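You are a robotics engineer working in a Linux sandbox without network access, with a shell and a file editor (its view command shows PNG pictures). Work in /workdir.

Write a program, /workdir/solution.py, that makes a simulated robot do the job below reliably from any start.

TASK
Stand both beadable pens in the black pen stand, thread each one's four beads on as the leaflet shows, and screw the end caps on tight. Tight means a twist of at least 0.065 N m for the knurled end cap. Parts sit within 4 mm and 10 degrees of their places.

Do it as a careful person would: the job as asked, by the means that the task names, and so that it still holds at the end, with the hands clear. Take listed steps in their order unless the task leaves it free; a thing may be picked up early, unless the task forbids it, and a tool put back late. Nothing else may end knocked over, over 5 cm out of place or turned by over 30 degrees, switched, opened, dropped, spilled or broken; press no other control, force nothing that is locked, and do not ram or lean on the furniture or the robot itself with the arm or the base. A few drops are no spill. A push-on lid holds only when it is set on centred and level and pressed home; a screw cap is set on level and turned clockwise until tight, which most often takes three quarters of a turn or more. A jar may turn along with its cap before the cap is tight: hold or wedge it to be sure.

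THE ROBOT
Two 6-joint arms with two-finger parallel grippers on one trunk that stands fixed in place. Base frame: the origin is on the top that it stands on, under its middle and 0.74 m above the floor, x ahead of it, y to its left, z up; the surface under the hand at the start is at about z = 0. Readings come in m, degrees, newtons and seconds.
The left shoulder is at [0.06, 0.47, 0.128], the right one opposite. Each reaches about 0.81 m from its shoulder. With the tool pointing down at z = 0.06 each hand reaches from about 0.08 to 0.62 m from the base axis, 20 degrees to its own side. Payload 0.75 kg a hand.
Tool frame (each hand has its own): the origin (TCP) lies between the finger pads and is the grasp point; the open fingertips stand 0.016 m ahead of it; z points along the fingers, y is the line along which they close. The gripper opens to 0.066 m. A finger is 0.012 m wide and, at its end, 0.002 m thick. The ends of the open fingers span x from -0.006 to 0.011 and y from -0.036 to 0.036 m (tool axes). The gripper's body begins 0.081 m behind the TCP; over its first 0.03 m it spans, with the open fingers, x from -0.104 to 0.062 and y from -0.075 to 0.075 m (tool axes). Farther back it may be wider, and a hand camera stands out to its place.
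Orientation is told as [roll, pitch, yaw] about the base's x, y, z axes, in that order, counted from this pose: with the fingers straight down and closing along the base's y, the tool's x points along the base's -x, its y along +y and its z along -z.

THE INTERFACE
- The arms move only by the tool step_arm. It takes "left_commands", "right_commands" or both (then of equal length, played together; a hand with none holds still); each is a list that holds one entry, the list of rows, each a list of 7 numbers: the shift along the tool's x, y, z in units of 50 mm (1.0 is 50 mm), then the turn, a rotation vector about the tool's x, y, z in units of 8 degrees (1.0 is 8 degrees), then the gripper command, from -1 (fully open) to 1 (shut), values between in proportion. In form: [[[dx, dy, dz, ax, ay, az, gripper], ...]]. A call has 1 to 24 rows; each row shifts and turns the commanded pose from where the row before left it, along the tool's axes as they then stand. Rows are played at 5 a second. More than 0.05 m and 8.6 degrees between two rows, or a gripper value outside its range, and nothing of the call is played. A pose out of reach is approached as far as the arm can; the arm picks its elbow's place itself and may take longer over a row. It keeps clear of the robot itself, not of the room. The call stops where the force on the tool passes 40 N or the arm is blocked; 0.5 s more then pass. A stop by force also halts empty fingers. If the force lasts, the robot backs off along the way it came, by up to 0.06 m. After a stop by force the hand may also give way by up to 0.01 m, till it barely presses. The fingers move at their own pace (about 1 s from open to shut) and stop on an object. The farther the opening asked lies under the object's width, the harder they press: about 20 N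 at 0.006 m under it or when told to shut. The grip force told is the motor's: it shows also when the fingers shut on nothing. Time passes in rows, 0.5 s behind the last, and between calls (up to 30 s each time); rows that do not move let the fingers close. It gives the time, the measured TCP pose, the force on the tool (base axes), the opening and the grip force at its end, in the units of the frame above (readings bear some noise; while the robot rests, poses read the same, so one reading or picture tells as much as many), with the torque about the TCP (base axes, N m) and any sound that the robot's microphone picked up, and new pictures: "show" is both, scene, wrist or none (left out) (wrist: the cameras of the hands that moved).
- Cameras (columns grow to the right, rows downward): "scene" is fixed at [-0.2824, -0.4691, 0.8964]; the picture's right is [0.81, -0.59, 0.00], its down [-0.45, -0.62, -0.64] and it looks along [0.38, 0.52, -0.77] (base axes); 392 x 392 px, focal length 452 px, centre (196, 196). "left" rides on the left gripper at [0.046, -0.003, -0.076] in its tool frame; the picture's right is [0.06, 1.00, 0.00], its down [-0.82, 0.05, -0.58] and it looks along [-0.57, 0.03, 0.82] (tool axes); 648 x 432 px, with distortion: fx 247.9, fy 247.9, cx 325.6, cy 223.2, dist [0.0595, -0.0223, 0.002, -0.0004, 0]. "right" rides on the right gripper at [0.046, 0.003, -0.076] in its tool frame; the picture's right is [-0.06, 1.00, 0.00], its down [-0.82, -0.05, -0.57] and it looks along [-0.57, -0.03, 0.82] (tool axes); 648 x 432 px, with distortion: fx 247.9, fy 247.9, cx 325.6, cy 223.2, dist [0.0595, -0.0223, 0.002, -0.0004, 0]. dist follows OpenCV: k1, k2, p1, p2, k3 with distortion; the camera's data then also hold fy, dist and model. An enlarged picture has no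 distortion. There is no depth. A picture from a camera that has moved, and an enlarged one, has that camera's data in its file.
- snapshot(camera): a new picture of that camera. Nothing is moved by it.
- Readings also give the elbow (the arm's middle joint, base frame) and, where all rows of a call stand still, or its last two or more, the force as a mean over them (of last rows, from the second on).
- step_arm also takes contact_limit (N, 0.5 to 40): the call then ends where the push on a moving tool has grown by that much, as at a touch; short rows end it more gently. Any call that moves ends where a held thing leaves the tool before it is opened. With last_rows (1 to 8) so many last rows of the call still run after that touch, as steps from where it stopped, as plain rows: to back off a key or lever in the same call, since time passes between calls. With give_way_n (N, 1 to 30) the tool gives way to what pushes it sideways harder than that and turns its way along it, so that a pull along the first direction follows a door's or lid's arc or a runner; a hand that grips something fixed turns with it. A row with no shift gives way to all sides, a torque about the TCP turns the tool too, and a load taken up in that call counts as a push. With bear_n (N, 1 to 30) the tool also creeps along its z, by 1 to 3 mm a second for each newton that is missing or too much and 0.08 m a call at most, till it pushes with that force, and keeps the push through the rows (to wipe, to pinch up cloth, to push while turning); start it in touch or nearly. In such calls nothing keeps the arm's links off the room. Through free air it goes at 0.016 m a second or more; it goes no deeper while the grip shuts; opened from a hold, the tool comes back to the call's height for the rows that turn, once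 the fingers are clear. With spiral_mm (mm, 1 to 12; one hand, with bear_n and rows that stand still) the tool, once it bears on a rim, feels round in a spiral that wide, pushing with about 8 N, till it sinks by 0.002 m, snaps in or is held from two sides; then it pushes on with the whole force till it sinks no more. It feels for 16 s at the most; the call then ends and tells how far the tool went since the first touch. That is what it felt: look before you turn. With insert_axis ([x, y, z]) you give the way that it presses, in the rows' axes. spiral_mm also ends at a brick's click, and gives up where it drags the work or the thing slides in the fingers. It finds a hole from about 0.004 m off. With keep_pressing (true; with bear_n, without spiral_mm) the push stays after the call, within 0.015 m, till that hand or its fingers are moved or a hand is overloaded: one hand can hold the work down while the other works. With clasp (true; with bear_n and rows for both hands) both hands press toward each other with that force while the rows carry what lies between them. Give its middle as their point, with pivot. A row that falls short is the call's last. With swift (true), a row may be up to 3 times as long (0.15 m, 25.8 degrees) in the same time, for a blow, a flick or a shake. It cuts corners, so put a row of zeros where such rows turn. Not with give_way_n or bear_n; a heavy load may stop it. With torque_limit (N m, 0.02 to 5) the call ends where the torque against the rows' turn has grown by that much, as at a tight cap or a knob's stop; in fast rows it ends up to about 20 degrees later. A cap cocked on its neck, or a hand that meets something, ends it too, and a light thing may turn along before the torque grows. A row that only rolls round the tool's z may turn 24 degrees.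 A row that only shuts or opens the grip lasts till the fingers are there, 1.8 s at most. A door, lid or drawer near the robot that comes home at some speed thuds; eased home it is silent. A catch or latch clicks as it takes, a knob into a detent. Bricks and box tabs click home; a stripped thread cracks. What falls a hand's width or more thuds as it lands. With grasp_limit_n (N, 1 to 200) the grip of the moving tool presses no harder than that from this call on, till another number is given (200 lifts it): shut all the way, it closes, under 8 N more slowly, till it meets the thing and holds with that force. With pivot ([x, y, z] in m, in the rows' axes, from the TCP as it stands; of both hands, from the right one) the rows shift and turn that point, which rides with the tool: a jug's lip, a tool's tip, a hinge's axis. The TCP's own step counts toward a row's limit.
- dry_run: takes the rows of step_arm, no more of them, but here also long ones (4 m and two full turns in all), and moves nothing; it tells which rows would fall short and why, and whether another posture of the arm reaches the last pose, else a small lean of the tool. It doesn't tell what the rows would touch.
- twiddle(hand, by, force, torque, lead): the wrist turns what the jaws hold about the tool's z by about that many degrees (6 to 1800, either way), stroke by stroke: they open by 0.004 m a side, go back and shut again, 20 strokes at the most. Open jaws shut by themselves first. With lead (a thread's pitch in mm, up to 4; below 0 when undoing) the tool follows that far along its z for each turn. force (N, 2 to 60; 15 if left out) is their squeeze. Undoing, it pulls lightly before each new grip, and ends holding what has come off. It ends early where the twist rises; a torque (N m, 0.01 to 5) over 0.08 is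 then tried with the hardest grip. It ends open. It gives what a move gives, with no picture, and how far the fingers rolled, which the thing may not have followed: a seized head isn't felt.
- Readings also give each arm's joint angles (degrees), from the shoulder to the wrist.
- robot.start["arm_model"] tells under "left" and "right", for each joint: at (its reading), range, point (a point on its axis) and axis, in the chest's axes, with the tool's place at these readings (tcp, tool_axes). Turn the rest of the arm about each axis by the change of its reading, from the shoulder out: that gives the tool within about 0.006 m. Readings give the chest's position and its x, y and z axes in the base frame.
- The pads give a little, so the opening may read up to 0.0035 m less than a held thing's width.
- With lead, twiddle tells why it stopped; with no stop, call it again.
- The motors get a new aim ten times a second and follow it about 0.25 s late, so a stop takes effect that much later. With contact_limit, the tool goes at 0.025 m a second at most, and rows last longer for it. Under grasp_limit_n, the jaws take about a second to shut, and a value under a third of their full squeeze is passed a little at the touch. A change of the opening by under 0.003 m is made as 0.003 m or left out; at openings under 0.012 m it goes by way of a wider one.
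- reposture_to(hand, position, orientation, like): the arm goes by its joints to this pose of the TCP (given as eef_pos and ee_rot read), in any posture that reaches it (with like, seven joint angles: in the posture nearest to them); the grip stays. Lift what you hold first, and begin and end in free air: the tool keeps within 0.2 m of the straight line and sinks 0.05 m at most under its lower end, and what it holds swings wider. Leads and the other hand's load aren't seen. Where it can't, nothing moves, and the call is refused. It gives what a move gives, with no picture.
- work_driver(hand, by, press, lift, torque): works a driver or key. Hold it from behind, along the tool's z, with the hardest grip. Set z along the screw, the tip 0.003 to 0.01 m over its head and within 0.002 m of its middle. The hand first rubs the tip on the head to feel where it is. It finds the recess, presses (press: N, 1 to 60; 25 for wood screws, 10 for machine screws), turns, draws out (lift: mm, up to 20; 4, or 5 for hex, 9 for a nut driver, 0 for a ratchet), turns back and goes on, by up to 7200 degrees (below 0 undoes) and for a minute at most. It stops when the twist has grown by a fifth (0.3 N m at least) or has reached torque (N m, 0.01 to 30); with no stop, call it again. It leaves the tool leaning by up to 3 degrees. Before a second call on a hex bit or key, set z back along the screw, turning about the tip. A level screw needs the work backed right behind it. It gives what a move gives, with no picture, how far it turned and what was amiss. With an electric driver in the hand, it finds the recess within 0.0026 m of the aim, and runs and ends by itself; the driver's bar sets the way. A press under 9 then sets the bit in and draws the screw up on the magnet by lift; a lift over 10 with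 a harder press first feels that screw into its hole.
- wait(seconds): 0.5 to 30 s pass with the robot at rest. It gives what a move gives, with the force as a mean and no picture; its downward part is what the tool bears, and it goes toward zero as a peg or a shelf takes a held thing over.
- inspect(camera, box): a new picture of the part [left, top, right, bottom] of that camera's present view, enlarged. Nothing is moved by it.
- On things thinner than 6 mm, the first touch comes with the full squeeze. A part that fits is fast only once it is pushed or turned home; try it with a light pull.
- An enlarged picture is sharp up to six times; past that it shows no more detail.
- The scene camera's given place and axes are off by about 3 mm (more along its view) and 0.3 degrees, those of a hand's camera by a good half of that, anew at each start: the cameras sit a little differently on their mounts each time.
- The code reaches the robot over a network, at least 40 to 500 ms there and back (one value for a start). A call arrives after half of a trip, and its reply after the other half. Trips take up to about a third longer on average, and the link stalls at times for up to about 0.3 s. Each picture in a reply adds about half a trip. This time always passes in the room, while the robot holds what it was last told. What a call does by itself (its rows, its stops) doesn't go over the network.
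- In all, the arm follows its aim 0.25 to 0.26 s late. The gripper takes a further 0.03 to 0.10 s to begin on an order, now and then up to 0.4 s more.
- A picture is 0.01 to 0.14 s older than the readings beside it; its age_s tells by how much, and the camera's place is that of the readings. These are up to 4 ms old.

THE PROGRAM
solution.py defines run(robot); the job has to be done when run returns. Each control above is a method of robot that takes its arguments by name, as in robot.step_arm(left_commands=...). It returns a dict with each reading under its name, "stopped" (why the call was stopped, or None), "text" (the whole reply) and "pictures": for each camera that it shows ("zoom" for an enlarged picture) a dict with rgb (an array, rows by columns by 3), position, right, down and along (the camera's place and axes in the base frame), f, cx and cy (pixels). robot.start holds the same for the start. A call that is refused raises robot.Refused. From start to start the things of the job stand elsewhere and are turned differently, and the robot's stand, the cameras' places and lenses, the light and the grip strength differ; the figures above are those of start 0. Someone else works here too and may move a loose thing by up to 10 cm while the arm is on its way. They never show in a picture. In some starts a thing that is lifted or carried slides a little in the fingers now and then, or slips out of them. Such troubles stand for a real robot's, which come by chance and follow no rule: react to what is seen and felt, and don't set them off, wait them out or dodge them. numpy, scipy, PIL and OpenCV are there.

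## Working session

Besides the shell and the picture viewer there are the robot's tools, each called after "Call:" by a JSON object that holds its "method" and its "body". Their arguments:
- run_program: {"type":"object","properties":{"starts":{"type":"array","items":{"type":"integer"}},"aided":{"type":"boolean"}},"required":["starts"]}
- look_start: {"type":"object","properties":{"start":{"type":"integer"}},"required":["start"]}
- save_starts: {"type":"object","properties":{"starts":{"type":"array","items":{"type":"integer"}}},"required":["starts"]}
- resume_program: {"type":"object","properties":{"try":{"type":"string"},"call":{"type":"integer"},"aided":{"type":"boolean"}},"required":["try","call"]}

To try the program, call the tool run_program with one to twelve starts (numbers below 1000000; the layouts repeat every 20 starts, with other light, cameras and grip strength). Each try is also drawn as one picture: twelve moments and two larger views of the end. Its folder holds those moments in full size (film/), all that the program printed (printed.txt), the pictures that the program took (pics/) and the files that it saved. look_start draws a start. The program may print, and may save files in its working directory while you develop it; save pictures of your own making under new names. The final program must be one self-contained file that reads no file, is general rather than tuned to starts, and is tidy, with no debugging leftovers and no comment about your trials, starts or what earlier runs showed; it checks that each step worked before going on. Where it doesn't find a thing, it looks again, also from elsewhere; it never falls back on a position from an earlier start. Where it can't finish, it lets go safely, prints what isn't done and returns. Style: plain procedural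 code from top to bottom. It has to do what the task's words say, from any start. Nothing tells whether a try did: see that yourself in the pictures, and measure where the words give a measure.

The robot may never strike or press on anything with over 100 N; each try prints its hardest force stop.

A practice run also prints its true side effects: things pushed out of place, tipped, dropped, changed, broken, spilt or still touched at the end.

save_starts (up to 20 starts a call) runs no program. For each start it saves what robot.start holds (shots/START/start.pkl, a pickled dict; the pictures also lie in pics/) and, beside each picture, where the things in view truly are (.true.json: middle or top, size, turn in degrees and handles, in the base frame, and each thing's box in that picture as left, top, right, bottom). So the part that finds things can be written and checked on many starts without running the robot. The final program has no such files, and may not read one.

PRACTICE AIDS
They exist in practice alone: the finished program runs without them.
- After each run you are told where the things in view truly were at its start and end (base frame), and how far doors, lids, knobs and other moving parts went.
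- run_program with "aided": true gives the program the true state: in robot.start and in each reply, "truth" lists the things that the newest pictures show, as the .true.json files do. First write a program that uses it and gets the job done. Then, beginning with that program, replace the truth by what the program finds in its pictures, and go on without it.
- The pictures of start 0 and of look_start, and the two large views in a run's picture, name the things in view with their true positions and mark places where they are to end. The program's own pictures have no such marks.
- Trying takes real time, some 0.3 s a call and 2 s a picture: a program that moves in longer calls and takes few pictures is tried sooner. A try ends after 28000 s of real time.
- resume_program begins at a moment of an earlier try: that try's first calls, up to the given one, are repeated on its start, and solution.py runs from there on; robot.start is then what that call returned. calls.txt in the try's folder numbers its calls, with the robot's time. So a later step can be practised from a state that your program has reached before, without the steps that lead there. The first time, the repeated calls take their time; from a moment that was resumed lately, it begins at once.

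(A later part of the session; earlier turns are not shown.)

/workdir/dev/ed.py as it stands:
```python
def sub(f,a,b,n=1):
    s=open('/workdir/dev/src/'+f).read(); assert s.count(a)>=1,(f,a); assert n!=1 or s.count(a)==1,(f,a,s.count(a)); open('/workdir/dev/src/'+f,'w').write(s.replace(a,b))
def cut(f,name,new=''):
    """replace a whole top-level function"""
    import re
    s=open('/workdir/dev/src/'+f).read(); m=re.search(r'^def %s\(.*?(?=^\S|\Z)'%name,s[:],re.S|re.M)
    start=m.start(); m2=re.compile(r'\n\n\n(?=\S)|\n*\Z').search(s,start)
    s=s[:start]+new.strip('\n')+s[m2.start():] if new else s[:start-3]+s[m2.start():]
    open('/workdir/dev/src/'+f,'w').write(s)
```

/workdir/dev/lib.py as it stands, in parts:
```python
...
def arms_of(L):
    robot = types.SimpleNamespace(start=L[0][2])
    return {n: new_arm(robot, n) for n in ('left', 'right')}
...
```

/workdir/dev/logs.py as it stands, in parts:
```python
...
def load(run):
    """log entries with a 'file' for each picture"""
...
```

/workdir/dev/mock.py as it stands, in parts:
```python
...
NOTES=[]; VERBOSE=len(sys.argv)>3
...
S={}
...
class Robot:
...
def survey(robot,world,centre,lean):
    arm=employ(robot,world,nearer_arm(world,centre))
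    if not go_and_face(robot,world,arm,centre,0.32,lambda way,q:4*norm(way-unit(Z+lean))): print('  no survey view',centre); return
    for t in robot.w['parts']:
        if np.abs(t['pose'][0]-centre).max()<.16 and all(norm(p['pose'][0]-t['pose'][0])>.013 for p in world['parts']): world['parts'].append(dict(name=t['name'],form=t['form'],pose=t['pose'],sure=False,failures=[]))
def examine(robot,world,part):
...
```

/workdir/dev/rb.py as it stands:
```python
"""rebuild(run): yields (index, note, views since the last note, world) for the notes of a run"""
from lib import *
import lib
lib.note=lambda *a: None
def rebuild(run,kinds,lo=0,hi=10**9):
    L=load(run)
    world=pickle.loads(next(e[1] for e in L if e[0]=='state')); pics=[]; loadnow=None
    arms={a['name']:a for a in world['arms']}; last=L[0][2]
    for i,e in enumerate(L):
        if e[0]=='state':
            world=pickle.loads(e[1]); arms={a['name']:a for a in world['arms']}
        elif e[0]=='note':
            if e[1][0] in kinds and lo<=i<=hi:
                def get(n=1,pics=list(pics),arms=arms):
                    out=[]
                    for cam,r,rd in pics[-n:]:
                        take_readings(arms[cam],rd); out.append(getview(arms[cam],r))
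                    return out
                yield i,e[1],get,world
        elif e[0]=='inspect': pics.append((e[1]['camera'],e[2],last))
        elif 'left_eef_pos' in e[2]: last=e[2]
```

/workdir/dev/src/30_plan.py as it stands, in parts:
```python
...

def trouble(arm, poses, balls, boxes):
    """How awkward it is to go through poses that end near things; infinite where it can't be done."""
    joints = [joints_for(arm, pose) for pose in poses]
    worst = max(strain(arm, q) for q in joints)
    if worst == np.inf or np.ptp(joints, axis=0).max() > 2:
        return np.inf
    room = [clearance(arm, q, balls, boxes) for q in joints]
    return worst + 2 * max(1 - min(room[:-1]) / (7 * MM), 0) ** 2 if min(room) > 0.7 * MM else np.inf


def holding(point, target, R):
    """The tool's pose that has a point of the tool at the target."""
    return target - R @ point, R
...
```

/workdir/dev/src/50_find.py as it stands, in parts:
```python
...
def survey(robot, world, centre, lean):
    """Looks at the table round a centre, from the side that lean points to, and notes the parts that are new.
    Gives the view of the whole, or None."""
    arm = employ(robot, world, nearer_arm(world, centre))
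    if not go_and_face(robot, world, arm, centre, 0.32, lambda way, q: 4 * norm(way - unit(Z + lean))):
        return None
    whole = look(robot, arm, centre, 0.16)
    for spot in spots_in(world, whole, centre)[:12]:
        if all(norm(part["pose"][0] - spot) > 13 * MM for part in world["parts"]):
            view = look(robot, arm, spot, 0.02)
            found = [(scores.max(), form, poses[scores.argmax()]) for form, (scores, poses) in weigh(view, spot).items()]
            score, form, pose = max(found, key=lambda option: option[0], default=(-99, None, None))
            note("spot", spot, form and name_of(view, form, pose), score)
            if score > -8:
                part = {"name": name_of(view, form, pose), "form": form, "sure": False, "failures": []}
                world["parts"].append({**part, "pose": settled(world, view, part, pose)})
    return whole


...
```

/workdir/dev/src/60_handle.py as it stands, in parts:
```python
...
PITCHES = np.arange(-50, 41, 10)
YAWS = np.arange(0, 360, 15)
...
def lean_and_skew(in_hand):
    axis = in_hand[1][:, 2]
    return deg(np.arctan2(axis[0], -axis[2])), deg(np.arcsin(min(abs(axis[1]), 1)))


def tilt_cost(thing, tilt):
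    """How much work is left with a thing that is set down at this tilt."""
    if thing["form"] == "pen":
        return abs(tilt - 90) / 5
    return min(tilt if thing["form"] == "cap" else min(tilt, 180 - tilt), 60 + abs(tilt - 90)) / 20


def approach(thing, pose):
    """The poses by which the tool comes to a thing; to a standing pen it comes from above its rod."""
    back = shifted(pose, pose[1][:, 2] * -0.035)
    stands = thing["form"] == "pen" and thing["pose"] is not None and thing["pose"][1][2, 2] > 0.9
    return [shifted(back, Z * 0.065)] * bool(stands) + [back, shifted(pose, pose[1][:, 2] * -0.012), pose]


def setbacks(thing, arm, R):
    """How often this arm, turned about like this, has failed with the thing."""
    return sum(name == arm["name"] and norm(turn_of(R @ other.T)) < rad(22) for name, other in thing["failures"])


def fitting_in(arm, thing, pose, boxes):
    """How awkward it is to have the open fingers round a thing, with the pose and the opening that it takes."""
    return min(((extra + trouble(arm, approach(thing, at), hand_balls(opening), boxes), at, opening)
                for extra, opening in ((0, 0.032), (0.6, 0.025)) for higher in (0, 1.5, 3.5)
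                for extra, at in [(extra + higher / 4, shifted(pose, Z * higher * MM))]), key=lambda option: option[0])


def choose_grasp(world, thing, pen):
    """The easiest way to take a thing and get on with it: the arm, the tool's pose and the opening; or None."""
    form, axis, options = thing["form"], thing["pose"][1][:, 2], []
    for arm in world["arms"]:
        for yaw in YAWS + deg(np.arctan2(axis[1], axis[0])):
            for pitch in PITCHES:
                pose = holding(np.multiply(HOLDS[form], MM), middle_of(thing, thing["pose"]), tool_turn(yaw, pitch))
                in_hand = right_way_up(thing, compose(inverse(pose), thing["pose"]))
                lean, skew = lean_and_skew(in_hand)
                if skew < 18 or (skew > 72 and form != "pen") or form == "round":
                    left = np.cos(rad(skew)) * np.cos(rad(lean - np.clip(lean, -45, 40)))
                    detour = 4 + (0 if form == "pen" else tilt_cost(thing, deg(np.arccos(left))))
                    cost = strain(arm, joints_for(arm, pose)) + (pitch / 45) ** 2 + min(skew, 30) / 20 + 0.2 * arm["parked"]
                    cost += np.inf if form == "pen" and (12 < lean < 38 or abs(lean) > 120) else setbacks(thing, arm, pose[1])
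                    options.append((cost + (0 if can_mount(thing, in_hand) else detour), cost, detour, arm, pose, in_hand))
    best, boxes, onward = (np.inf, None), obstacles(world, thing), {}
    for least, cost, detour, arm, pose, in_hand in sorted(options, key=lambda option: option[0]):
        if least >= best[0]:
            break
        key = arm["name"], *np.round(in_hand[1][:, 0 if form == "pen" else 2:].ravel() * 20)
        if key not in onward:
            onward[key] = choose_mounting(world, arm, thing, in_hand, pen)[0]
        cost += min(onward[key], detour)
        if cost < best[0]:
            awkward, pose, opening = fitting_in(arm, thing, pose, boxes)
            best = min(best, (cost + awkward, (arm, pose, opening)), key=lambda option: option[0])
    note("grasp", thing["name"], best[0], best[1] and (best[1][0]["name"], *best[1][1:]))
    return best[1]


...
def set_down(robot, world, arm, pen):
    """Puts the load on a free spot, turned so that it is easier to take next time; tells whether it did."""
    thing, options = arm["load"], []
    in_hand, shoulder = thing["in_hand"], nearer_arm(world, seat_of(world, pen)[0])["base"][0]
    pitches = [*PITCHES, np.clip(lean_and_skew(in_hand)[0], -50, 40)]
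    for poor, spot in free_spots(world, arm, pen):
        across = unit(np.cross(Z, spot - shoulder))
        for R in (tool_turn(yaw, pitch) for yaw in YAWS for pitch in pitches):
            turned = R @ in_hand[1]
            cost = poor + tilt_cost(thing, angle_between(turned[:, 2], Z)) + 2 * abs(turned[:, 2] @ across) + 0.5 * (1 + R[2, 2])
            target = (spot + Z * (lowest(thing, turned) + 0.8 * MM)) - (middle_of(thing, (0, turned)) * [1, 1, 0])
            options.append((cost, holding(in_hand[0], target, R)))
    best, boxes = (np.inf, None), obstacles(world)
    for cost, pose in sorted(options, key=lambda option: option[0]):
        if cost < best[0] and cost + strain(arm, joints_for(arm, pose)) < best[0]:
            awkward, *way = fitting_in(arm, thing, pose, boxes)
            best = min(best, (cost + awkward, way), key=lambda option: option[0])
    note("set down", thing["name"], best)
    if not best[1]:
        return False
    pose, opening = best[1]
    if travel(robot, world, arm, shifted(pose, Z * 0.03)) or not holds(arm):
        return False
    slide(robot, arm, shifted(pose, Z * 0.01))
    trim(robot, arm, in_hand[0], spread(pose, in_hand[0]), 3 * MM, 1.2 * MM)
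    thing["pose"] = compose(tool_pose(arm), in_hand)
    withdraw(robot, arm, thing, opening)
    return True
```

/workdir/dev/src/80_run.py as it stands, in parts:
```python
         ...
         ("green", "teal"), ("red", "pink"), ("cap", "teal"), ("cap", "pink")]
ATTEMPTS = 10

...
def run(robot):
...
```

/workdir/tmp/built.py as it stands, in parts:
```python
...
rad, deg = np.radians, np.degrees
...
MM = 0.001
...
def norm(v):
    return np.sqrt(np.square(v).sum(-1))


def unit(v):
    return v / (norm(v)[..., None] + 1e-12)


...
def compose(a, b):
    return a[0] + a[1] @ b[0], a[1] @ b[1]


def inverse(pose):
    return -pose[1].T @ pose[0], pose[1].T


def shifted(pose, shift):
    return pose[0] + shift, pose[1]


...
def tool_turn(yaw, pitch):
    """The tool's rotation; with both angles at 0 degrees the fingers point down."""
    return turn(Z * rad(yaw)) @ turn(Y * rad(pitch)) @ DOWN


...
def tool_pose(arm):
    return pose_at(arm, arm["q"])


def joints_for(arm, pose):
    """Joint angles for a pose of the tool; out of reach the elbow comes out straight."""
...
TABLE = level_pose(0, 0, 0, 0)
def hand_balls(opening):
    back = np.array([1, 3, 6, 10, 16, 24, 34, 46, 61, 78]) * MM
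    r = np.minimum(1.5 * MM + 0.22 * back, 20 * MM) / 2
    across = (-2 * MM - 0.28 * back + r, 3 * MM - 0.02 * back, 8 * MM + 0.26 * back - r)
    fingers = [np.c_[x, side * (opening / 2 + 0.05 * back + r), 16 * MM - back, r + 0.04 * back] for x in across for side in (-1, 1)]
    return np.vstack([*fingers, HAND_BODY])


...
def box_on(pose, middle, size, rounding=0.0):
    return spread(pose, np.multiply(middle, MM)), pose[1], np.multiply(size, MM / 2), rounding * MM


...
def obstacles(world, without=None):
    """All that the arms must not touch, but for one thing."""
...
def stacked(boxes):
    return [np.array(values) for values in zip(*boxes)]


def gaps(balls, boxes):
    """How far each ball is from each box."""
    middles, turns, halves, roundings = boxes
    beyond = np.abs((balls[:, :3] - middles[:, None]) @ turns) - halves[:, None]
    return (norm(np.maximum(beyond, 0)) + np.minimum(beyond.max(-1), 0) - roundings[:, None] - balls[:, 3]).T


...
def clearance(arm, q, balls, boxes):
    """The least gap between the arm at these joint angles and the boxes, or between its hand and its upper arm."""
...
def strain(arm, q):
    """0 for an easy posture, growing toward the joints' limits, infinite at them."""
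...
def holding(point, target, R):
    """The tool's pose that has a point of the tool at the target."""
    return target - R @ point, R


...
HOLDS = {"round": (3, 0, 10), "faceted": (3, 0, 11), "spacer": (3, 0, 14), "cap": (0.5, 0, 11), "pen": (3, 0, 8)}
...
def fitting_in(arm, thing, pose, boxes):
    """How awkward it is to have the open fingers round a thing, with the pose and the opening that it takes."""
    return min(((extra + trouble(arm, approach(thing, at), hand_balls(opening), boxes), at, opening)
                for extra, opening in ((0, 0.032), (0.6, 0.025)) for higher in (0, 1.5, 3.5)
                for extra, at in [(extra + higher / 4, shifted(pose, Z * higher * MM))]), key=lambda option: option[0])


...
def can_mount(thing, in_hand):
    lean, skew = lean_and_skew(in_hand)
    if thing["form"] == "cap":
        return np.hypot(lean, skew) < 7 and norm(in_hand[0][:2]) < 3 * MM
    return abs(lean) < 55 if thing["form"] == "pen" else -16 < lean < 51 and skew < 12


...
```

```bash
cd /workdir/dev; cat > an_feas.py <<'E'
from rb import *
L=load('022_start2'); arm=arms_of(L)['right']; boxes=stacked([box_on(TABLE,[0,0,-500],[4000,4000,1000])]); balls=hand_balls(.032)
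for pitch in (-50,-40,40,45,50):
  print('pitch',pitch,' wrist leans toward (0=away from the shoulder):',list(range(0,360,30)))
  for d in (.26,.3,.34,.38,.42,.46,.5):
    az=rad(45); p=arm['base'][0]*[1,1,0]+d*np.array([np.cos(az),np.sin(az),0])+Z*.007; row=[]
    for th in range(0,360,30):
        best=np.inf
        for yaw in range(0,360,15):
            R=tool_turn(yaw,pitch); w=-R[:,2]
            if abs((deg(np.arctan2(w[1],w[0])-az)-th+180)%360-180)<1:
                best=fitting_in(arm,{'form':'cap','pose':None},holding(np.multiply(HOLDS['cap'],MM),p,R),boxes)[0]
        row.append(best)
    print('  d %.2f'%d,np.array(row))
E
python3 an_feas.py
```

```text
pitch -50  wrist leans toward (0=away from the shoulder): [0, 30, 60, 90, 120, 150, 180, 210, 240, 270, 300, 330]
  d 0.26 [ inf 1.72 1.33 1.25 1.38  inf  inf  inf 1.38 1.25 1.33 1.72]
  d 0.30 [ inf 1.61 1.27 1.25 1.46  inf  inf  inf 1.46 1.25 1.27 1.61]
  d 0.34 [ inf 1.6  1.25 1.25 1.5   inf  inf  inf 1.5  1.25 1.25 1.6 ]
  d 0.38 [ inf 1.82 1.25 1.25 1.5   inf  inf  inf 1.5  1.25 1.25 1.82]
  d 0.42 [ inf  inf 1.3  1.25 1.46  inf  inf  inf 1.46 1.25 1.3   inf]
  d 0.46 [ inf  inf 1.74 1.25 1.41  inf  inf  inf 1.41 1.25 1.74  inf]
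  d 0.50 [ inf  inf  inf 1.26 1.35  inf  inf  inf 1.35 1.26  inf  inf]
pitch -40  wrist leans toward (0=away from the shoulder): [0, 30, 60, 90, 120, 150, 180, 210, 240, 270, 300, 330]
  d 0.26 [ inf 1.66 1.27 1.25 1.26  inf  inf  inf 1.26 1.25 1.27 1.66]
  d 0.30 [ inf 1.57 1.25 1.25 1.26  inf  inf  inf 1.26 1.25 1.25 1.57]
  d 0.34 [ inf 1.5  1.25 1.25 1.26  inf  inf  inf 1.26 1.25 1.25 1.5 ]
  d 0.38 [ inf 1.43 1.25 1.25 1.25  inf  inf  inf 1.25 1.25 1.25 1.43]
  d 0.42 [ inf 1.62 1.25 1.25 1.25  inf  inf  inf 1.25 1.25 1.25 1.62]
  d 0.46 [ inf  inf 1.29 1.25 1.25 2.27  inf 2.27 1.25 1.25 1.29  inf]
  d 0.50 [ inf  inf 2.6  1.25 1.25 1.95  inf 1.95 1.25 1.25 2.6   inf]
pitch 40  wrist leans toward (0=away from the shoulder): [0, 30, 60, 90, 120, 150, 180, 210, 240, 270, 300, 330]
  d 0.26 [0.   0.   0.   0.   0.01  inf  inf  inf 0.01 0.   0.   0.  ]
  d 0.30 [0.   0.   0.   0.   0.02  inf  inf  inf 0.02 0.   0.   0.  ]
  d 0.34 [0.01 0.   0.   0.   0.02  inf  inf  inf 0.02 0.   0.   0.  ]
  d 0.38 [0.14 0.03 0.   0.   0.01  inf  inf  inf 0.01 0.   0.   0.03]
  d 0.42 [0.82 0.3  0.   0.   0.    inf  inf  inf 0.   0.   0.   0.3 ]
  d 0.46 [ inf  inf 0.04 0.   0.   1.11  inf 1.11 0.   0.   0.04  inf]
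  d 0.50 [ inf  inf 1.37 0.   0.   0.76  inf 0.76 0.   0.   1.37  inf]
pitch 45  wrist leans toward (0=away from the shoulder): [0, 30, 60, 90, 120, 150, 180, 210, 240, 270, 300, 330]
  d 0.26 [0.   0.   0.   0.   0.07  inf  inf  inf 0.07 0.   0.   0.  ]
  d 0.30 [0.01 0.   0.   0.   0.11  inf  inf  inf 0.11 0.   0.   0.  ]
  d 0.34 [0.1  0.02 0.   0.   0.12  inf  inf  inf 0.12 0.   0.   0.02]
  d 0.38 [0.45 0.16 0.   0.   0.1   inf  inf  inf 0.1  0.   0.   0.16]
  d 0.42 [ inf 0.8  0.   0.   0.07  inf  inf  inf 0.07 0.   0.   0.8 ]
  d 0.46 [ inf  inf 0.2  0.   0.03  inf  inf  inf 0.03 0.   0.2   inf]
  d 0.50 [ inf  inf  inf 0.   0.01  inf  inf  inf 0.01 0.    inf  inf]
pitch 50  wrist leans toward (0=away from the shoulder): [0, 30, 60, 90, 120, 150, 180, 210, 240, 270, 300, 330]
  d 0.26 [inf inf inf inf inf inf inf inf inf inf inf inf]
  d 0.30 [inf inf inf inf inf inf inf inf inf inf inf inf]
  d 0.34 [inf inf inf inf inf inf inf inf inf inf inf inf]
  d 0.38 [inf inf inf inf inf inf inf inf inf inf inf inf]
  d 0.42 [inf inf inf inf inf inf inf inf inf inf inf inf]
  d 0.46 [inf inf inf inf inf inf inf inf inf inf inf inf]
  d 0.50 [inf inf inf inf inf inf inf inf inf inf inf inf]
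```

```bash
cd /workdir/dev; python3 - <<'E'
from ed import *
sub('60_handle.py','''        across = unit(np.cross(Z, spot - shoulder))
''','''        outward = unit((spot - shoulder) * [1, 1, 0])
        poor += sum(norm(spot - other) < 0.06 for other in thing["places"])
''')
sub('60_handle.py','turned[:, 2] @ across','turned[:, 2] @ outward')
sub('60_handle.py','''    thing["pose"] = compose(tool_pose(arm), in_hand)
''','''    thing["pose"] = compose(tool_pose(arm), in_hand)
    thing["places"].append(thing["pose"][0])
''')
sub('50_find.py','"failures": []}','"failures": [], "places": []}')
sub('80_run.py','"failures": []}','"failures": [], "places": []}')
s=open('mock.py').read().replace('failures=[]','failures=[],places=[]'); open('mock.py','w').write(s)
E
cat > an_dead.py <<'E'
import sys; seed=int(sys.argv[1]); sys.argv=sys.argv[:1]
from mock import *
import lib
S['robot']=r=Robot(np.random.default_rng(seed)); lib.ATTEMPTS=2; run(r); w=S['world']
name=[n for n in NOTES if n[0]=='grasp'][-1][1]; t=[p for p in w['parts'] if p['name']==name][0]
boxes=obstacles(w,t); g=gaps(np.r_[t['pose'][0],0][None],boxes)[0]
for k in np.argsort(g)[:7]: print(k,boxes[0][k]*1000,boxes[2][k]*1000,boxes[3][k]*1000,'gap %.1f'%(g[k]*1000))
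res=[]
for arm in w['arms']:
  for yaw in YAWS:
    for pitch in PITCHES:
      pose=holding(np.multiply(HOLDS[t['form']],MM),t['pose'][0],tool_turn(yaw,pitch)); st=max(strain(arm,joints_for(arm,p)) for p in approach(t,pose))
      if st<np.inf:
        res.append((max(min(clearance(arm,joints_for(arm,p),hand_balls(.025),boxes) for p in approach(t,shifted(pose,Z*h))) for h in(0,.0035)),arm['name'],yaw,pitch,st,lean_and_skew(compose(inverse(pose),t['pose']))[1]))
for x in sorted(res,reverse=True)[:6]: print('%.1f'%(x[0]*1000),*x[1:4],'%.1f skew %.0f'%x[4:])
E
export OPENBLAS_NUM_THREADS=1; for s in 11 30 36; do python3 an_dead.py $s; done
```

```text
Not done: the job stopped at the step 'yellow' for the teal pen.
0 [   0.    0. -500.] [2000. 2000.  500.] 0.0 gap 7.0
1 [100.  85.   0.] [90. 80.  6.] 0.0 gap 8.4
32 [ 12.44 183.63   8.95] [0. 0. 0.] 9.000000000000002 gap 11.9
16 [ 40. 137.   6.] [0.  0.  2.5] 1.8000000000000003 gap 35.7
18 [ 90. 111.   6.] [0.  0.  2.5] 1.8000000000000003 gap 84.3
15 [40. 85.  6.] [0.  0.  2.5] 1.8000000000000003 gap 87.0
6 [ 0.  0. 10.] [ 0.  0. 20.] 58.0 gap 118.0
0.3 left 120 10 0.2 skew 0
0.2 left 300 -10 0.1 skew 0
-0.0 left 120 20 0.5 skew 0
-0.0 left 300 -20 0.4 skew 0
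-0.2 left 315 -20 0.2 skew 0
-0.2 left 135 20 0.2 skew 0
Not done: the job stopped at the step 'silver' for the teal pen.
2 [ 100. -295.    0.] [90. 80.  6.] 0.0 gap 6.7
0 [   0.    0. -500.] [2000. 2000.  500.] 0.0 gap 12.7
4 [ 158. -295.   25.] [16.5 16.5 25. ] 0.0 gap 17.1
29 [ 121.92 -324.63   14.39] [0. 0. 0.] 9.000000000000002 gap 26.4
23 [  90. -269.    6.] [0.  0.  2.5] 1.8000000000000003 gap 38.4
22 [  90. -321.    6.] [0.  0.  2.5] 1.8000000000000003 gap 45.1
28 [ 139.78 -352.42   14.  ] [0. 0. 0.] 9.000000000000002 gap 55.9
6.9 right 345 -20 0.0 skew 29
6.8 right 165 20 0.0 skew 29
6.2 right 345 -30 0.0 skew 29
6.2 right 165 30 0.0 skew 29
5.8 right 150 30 0.0 skew 30
5.8 right 330 -30 0.0 skew 30
Not done: the job stopped at the step 'gold' for the pink pen.
0 [   0.    0. -500.] [2000. 2000.  500.] 0.0 gap 4.0
1 [150.  85.   0.] [90. 80.  6.] 0.0 gap 11.2
6 [ 0.  0. 10.] [ 0.  0. 20.] 58.0 gap 13.6
7 [-72.71   0.   285.32] [  0.   0. 300.] 34.0 gap 17.9
14 [90. 33.  6.] [0.  0.  2.5] 1.8000000000000003 gap 41.7
15 [90. 85.  6.] [0.  0.  2.5] 1.8000000000000003 gap 91.3
17 [140.  59.   6.] [0.  0.  2.5] 1.8000000000000003 gap 92.9
0.6 right 135 -30 0.1 skew 0
0.6 left 135 -30 0.1 skew 0
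-0.3 right 150 -20 0.0 skew 0
-0.3 left 150 -20 0.0 skew 0
-0.6 right 135 -20 0.0 skew 0
-0.6 left 135 -20 0.0 skew 0
```

```bash
cd /workdir/dev; python3 - <<'E'
from ed import *
cut('30_plan.py','trouble','''
def trouble(arm, poses, balls, boxes):
    """How awkward it is to go through poses that end near things; infinite where it can't be done. Brushing something
    is the last resort."""
    joints = [joints_for(arm, pose) for pose in poses]
    worst = max(strain(arm, q) for q in joints)
    if worst == np.inf or np.ptp(joints, axis=0).max() > 2:
        return np.inf
    room = np.array([clearance(arm, q, balls, boxes) for q in joints]) / MM
    brushing = 0 if room.min() > 0.7 else 8 - 3 * room.min() if room.min() > -2.5 else np.inf
    return worst + 2 * max(1 - room[:-1].min() / 7, 0) ** 2 + brushing
''')
cut('60_handle.py','fitting_in','''
def fitting_in(arm, thing, pose, boxes):
    """How awkward it is to have the open fingers round a thing, with the pose and the opening that it takes."""
    best = np.inf, pose, None
    for extra, opening in ((0, 0.032), (0.6, 0.025)):
        for higher in (0, 1.5, 3.5):
            at = shifted(pose, Z * higher * MM)
            if extra + higher / 4 < best[0]:
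                awkward = trouble(arm, [shifted(at, Z * 0.04), *approach(thing, at)], hand_balls(opening), boxes)
                best = min(best, (extra + higher / 4 + awkward, at, opening), key=lambda option: option[0])
    return best
''')
sub('60_handle.py','''                if skew < 18 or (skew > 72 and form != "pen") or form == "round":
                    left = np.cos(rad(skew)) * np.cos(rad(lean - np.clip(lean, -45, 40)))
                    detour = 4 + (0 if form == "pen" else tilt_cost(thing, deg(np.arccos(left))))
                    cost = strain(arm, joints_for(arm, pose)) + (pitch / 45) ** 2 + min(skew, 30) / 20 + 0.2 * arm["parked"]
                    cost += np.inf if form == "pen" and (12 < lean < 38 or abs(lean) > 120) else setbacks(thing, arm, pose[1])
                    options.append((cost + (0 if can_mount(thing, in_hand) else detour), cost, detour, arm, pose, in_hand))
''','''                if form == "pen" and (skew > 18 or 12 < lean < 38 or abs(lean) > 120):
                    continue
                left = np.cos(rad(skew)) * np.cos(rad(lean - np.clip(lean, -45, 40)))
                detour = 4 + (0 if form == "pen" else tilt_cost(thing, deg(np.arccos(left))))
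                cost = strain(arm, joints_for(arm, pose)) + (pitch / 45) ** 2 + min(skew, 30) / 20 + 0.2 * arm["parked"]
                cost += setbacks(thing, arm, pose[1]) + 4 * (18 < skew < 72 and form != "round")
                options.append((cost + (0 if can_mount(thing, in_hand) else detour), cost, detour, arm, pose, in_hand))
''')
sub('80_run.py','ATTEMPTS = 10','ATTEMPTS = 12')
E
sh build.sh; export OPENBLAS_NUM_THREADS=1; (python3 mock.py 0 25 > ../tmp/m1.txt 2>&1 &  python3 mock.py 25 50 > ../tmp/m2.txt 2>&1; wait); cat ../tmp/m1.txt ../tmp/m2.txt | sed -z 's/Both pens are beaded and their caps are tight.\n//g' | tr -d "'" | cut -c1-150
```

```text
unused [] lines 1743
seed 0 [0.3  0.14 0.  ]    t 454 calls 326 cpu 12 picks 14 staged [green, cap] worst -2.1    trim (1.0 -0.7 2.3) F0.0
seed 1 [0.2  0.14 0.  ]    t 496 calls 359 cpu 16 picks 15 staged [cap, cap, cap] worst -0.2    trim (0.1 0.4 0.1) F0.0
seed 2 [0.3  0.09 0.  ]    t 460 calls 322 cpu 11 picks 13 staged [cap] worst -0.7 closed gold False w14.0 (2.7 -0.9 15.0) lean31 ske
seed 3 [0.3  0.09 0.  ]    t 518 calls 376 cpu 17 picks 22 staged [cap, cap, cap] worst -2.1 grasp blue cost 4.87 right (308.8 67.4 28.6) yaw80
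seed 4 [0.25 0.18 0.  ]    t 466 calls 331 cpu 14 picks 13 staged [cap] worst -1.2    trim (0.7 -0.4 1.9) F0.0
seed 5 [0.25 0.18 0.  ]    t 445 calls 314 cpu 11 picks 14 staged [cap, cap] worst -0.0    trim (0.5 0.0 0.6) F0.0
seed 6 [0.2  0.14 0.  ]    t 507 calls 377 cpu 14 picks 16 staged [purple, cap, cap, cap] worst -0.8    trim (0.5 -0.6 1.0) F0.0
seed 7 [0.3  0.14 0.  ]    t 481 calls 340 cpu 17 picks 15 staged [purple, cap, cap] worst -0.7    trim (-1.7 -6.2 -9.5) F0.0
seed 8 [0.25 0.09 0.  ]    t 479 calls 322 cpu 14 picks 13 staged [yellow] worst -1.7 closed gold False w14.0 (0.4 0.6 11.8) lean-132 sk
seed 9 [0.2  0.18 0.  ]    t 500 calls 341 cpu 16 picks 14 staged [blue, cap] worst -1.0    trim (0.7 0.0 0.2) F0.0
seed 10 [0.25 0.18 0.  ]    t 499 calls 346 cpu 17 picks 15 staged [purple, cap, cap] worst -0.7    trim (-0.7 -0.4 -0.3) F0.0
seed 11 [0.1  0.09 0.  ]    t 516 calls 358 cpu 26 picks 15 staged [silver, cap] worst -2.1    trim (0.2 0.3 0.8) F0.0
seed 12 [0.25 0.09 0.  ]    t 514 calls 343 cpu 16 picks 14 staged [white, cap] worst -2.3    trim (-6.2 5.0 -7.5) F0.0
seed 13 [0.3  0.18 0.  ]    t 551 calls 378 cpu 19 picks 17 staged [blue, purple, cap, cap, cap] worst -2.2    trim (-0.2 -0.1 3.1) F0.0
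seed 14 [0.1  0.18 0.  ]    t 478 calls 335 cpu 13 picks 14 staged [gold, cap] worst 0.4    trim (0.1 0.2 -0.4) F0.0
seed 15 [0.3  0.18 0.  ]    t 434 calls 309 cpu 12 picks 13 staged [cap] worst -3.2    trim (-4.7 -2.2 -11.1) F0.0
seed 16 [0.2  0.14 0.  ]    t 525 calls 376 cpu 17 picks 16 staged [yellow, yellow, cap, cap] worst 0.0    trim (-0.5 5.4 -9.0) F0.0
seed 17 [0.25 0.18 0.  ]   poor facing 0.35 cap [ 0.12 -0.    0.01]
  poor facing 0.32 cap [ 0.18 -0.    0.01]
  poor facing 0.32 cap [ 0.16 -0.06  0.01]
   t 664 calls 465 cpu 23 picks 21 staged [blue, gold, cap, cap, cap, cap, cap, cap, cap] worst -2.9    trim (0.1 0.8 -11.7) F0.0
seed 18 [0.3  0.14 0.  ]    t 532 calls 373 cpu 16 picks 16 staged [blue, yellow, silver, cap] worst -0.9    trim (-0.4 0.6 0.5) F0.0
seed 19 [0.2  0.14 0.  ]    t 509 calls 365 cpu 16 picks 16 staged [green, red, cap, cap] worst -3.0    trim (-3.1 -0.4 -10.8) F0.0
seed 20 [0.3  0.09 0.  ]    t 491 calls 346 cpu 13 picks 15 staged [yellow, white, cap] worst -0.5    trim (0.6 0.6 1.8) F0.0
seed 21 [0.15 0.18 0.  ]    t 418 calls 296 cpu 12 picks 12 staged [] worst 0.2    trim (-0.2 -0.6 0.7) F0.0
seed 22 [0.25 0.14 0.  ]    t 534 calls 376 cpu 15 picks 16 staged [purple, silver, red, cap] worst -0.4    trim (0.1 0.6 -10.5) F0.0
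seed 23 [0.1  0.18 0.  ]    t 536 calls 379 cpu 18 picks 16 staged [silver, cap, cap, cap] worst -0.9    trim (0.3 0.6 -0.3) F0.0
seed 24 [0.15 0.09 0.  ]    t 513 calls 362 cpu 14 picks 14 staged [cap, cap] worst -0.8    trim (-7.1 -1.9 -12.9) F0.0
seed 25 [0.2  0.09 0.  ]    t 532 calls 375 cpu 19 picks 16 staged [cap, cap, cap, cap] worst -0.9    trim (-6.8 -4.0 -10.9) F0.0
seed 26 [0.3  0.14 0.  ]    t 476 calls 353 cpu 11 picks 15 staged [green, cap, cap] worst -1.7    trim (0.7 -0.3 -12.8) F0.0
seed 27 [0.1  0.18 0.  ]    t 459 calls 321 cpu 13 picks 13 staged [gold] worst -1.0    trim (-0.1 -1.2 -13.0) F0.0
seed 28 [0.25 0.18 0.  ]    t 551 calls 391 cpu 19 picks 17 staged [white, cap, cap, cap, cap] worst -2.6    trim (1.2 1.6 -13.0) F0.0
seed 29 [0.3  0.09 0.  ]    t 426 calls 312 cpu 10 picks 13 staged [cap] worst -1.4    trim (1.2 -0.3 1.8) F0.0
seed 30 [0.1  0.09 0.  ]    t 505 calls 336 cpu 18 picks 13 staged [gold] worst -1.6    trim (-1.0 0.7 -9.7) F0.0
seed 31 [0.2  0.18 0.  ]    t 456 calls 333 cpu 13 picks 14 staged [cap, cap] worst -0.2    trim (-0.1 -1.2 0.4) F0.0
seed 32 [0.3  0.09 0.  ]    t 491 calls 347 cpu 11 picks 14 staged [yellow, cap] worst -6.4    trim (-3.2 2.6 -4.7) F0.0
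seed 33 [0.3  0.14 0.  ]    t 500 calls 356 cpu 15 picks 15 staged [purple, cap, cap] worst -1.0    trim (-0.0 0.5 -0.7) F0.0
seed 34 [0.1  0.09 0.  ]    t 429 calls 303 cpu 14 picks 12 staged [] worst -0.2    trim (0.1 -0.3 0.2) F0.0
seed 35 [0.1  0.14 0.  ]    t 527 calls 377 cpu 27 picks 16 staged [blue, yellow, red, cap] worst -0.2    trim (-0.7 -0.1 0.8) F0.0
seed 36 [0.15 0.09 0.  ]    t 498 calls 361 cpu 20 picks 14 staged [gold, cap] worst -1.9    trim (0.3 1.6 3.6) F0.0
seed 37 [0.1  0.18 0.  ]    t 525 calls 360 cpu 19 picks 15 staged [cap, cap, cap] worst -2.0    trim (1.1 -6.0 -10.7) F0.0
seed 38 [0.15 0.14 0.  ]    t 461 calls 322 cpu 13 picks 13 staged [cap] worst -2.8 closed silver False w14.0 (3.5 0.8 14.4) lean0 ske
seed 39 [0.3  0.14 0.  ]    t 469 calls 333 cpu 12 picks 14 staged [cap, cap] worst -1.1    trim (-0.5 -0.3 0.4) F0.0
seed 40 [0.2  0.18 0.  ]    t 487 calls 362 cpu 13 picks 15 staged [cap, cap, cap] worst -1.0    trim (-0.1 0.1 -0.3) F0.0
seed 41 [0.25 0.18 0.  ]    t 476 calls 335 cpu 12 picks 14 staged [white, cap] worst -1.5    trim (-0.6 0.3 -1.6) F0.0
seed 42 [0.1  0.18 0.  ]    t 497 calls 349 cpu 15 picks 14 staged [cap, cap] worst -0.5    trim (1.1 1.0 0.7) F0.0
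seed 43 [0.2  0.14 0.  ]   poor facing 0.32 cap [ 0.1  -0.04  0.01]
   t 618 calls 422 cpu 19 picks 17 staged [gold, silver, cap, cap, cap] worst -0.9    trim (1.7 -0.3 -9.9) F0.0
seed 44 [0.25 0.09 0.  ]    t 460 calls 326 cpu 10 picks 13 staged [cap] worst -0.9    trim (-0.1 -0.2 0.8) F0.0
seed 45 [0.3  0.14 0.  ]    t 451 calls 315 cpu 11 picks 13 staged [blue] worst -0.3    trim (-0.7 1.3 -12.9) F0.0
seed 46 [0.2  0.18 0.  ]    t 463 calls 316 cpu 13 picks 13 staged [yellow] worst -0.6    trim (-0.2 0.6 0.8) F0.0
seed 47 [0.1  0.18 0.  ]    t 551 calls 379 cpu 19 picks 16 staged [yellow, white, cap, cap] worst -0.0    trim (0.9 -0.7 0.7) F0.0
seed 48 [0.1  0.14 0.  ]    t 491 calls 343 cpu 18 picks 14 staged [cap, cap] worst -0.5    trim (-0.9 0.1 -0.9) F0.0
seed 49 [0.1  0.14 0.  ]    t 496 calls 349 cpu 16 picks 14 staged [blue, cap] worst -0.2    trim (0.8 0.8 0.4) F0.0
```

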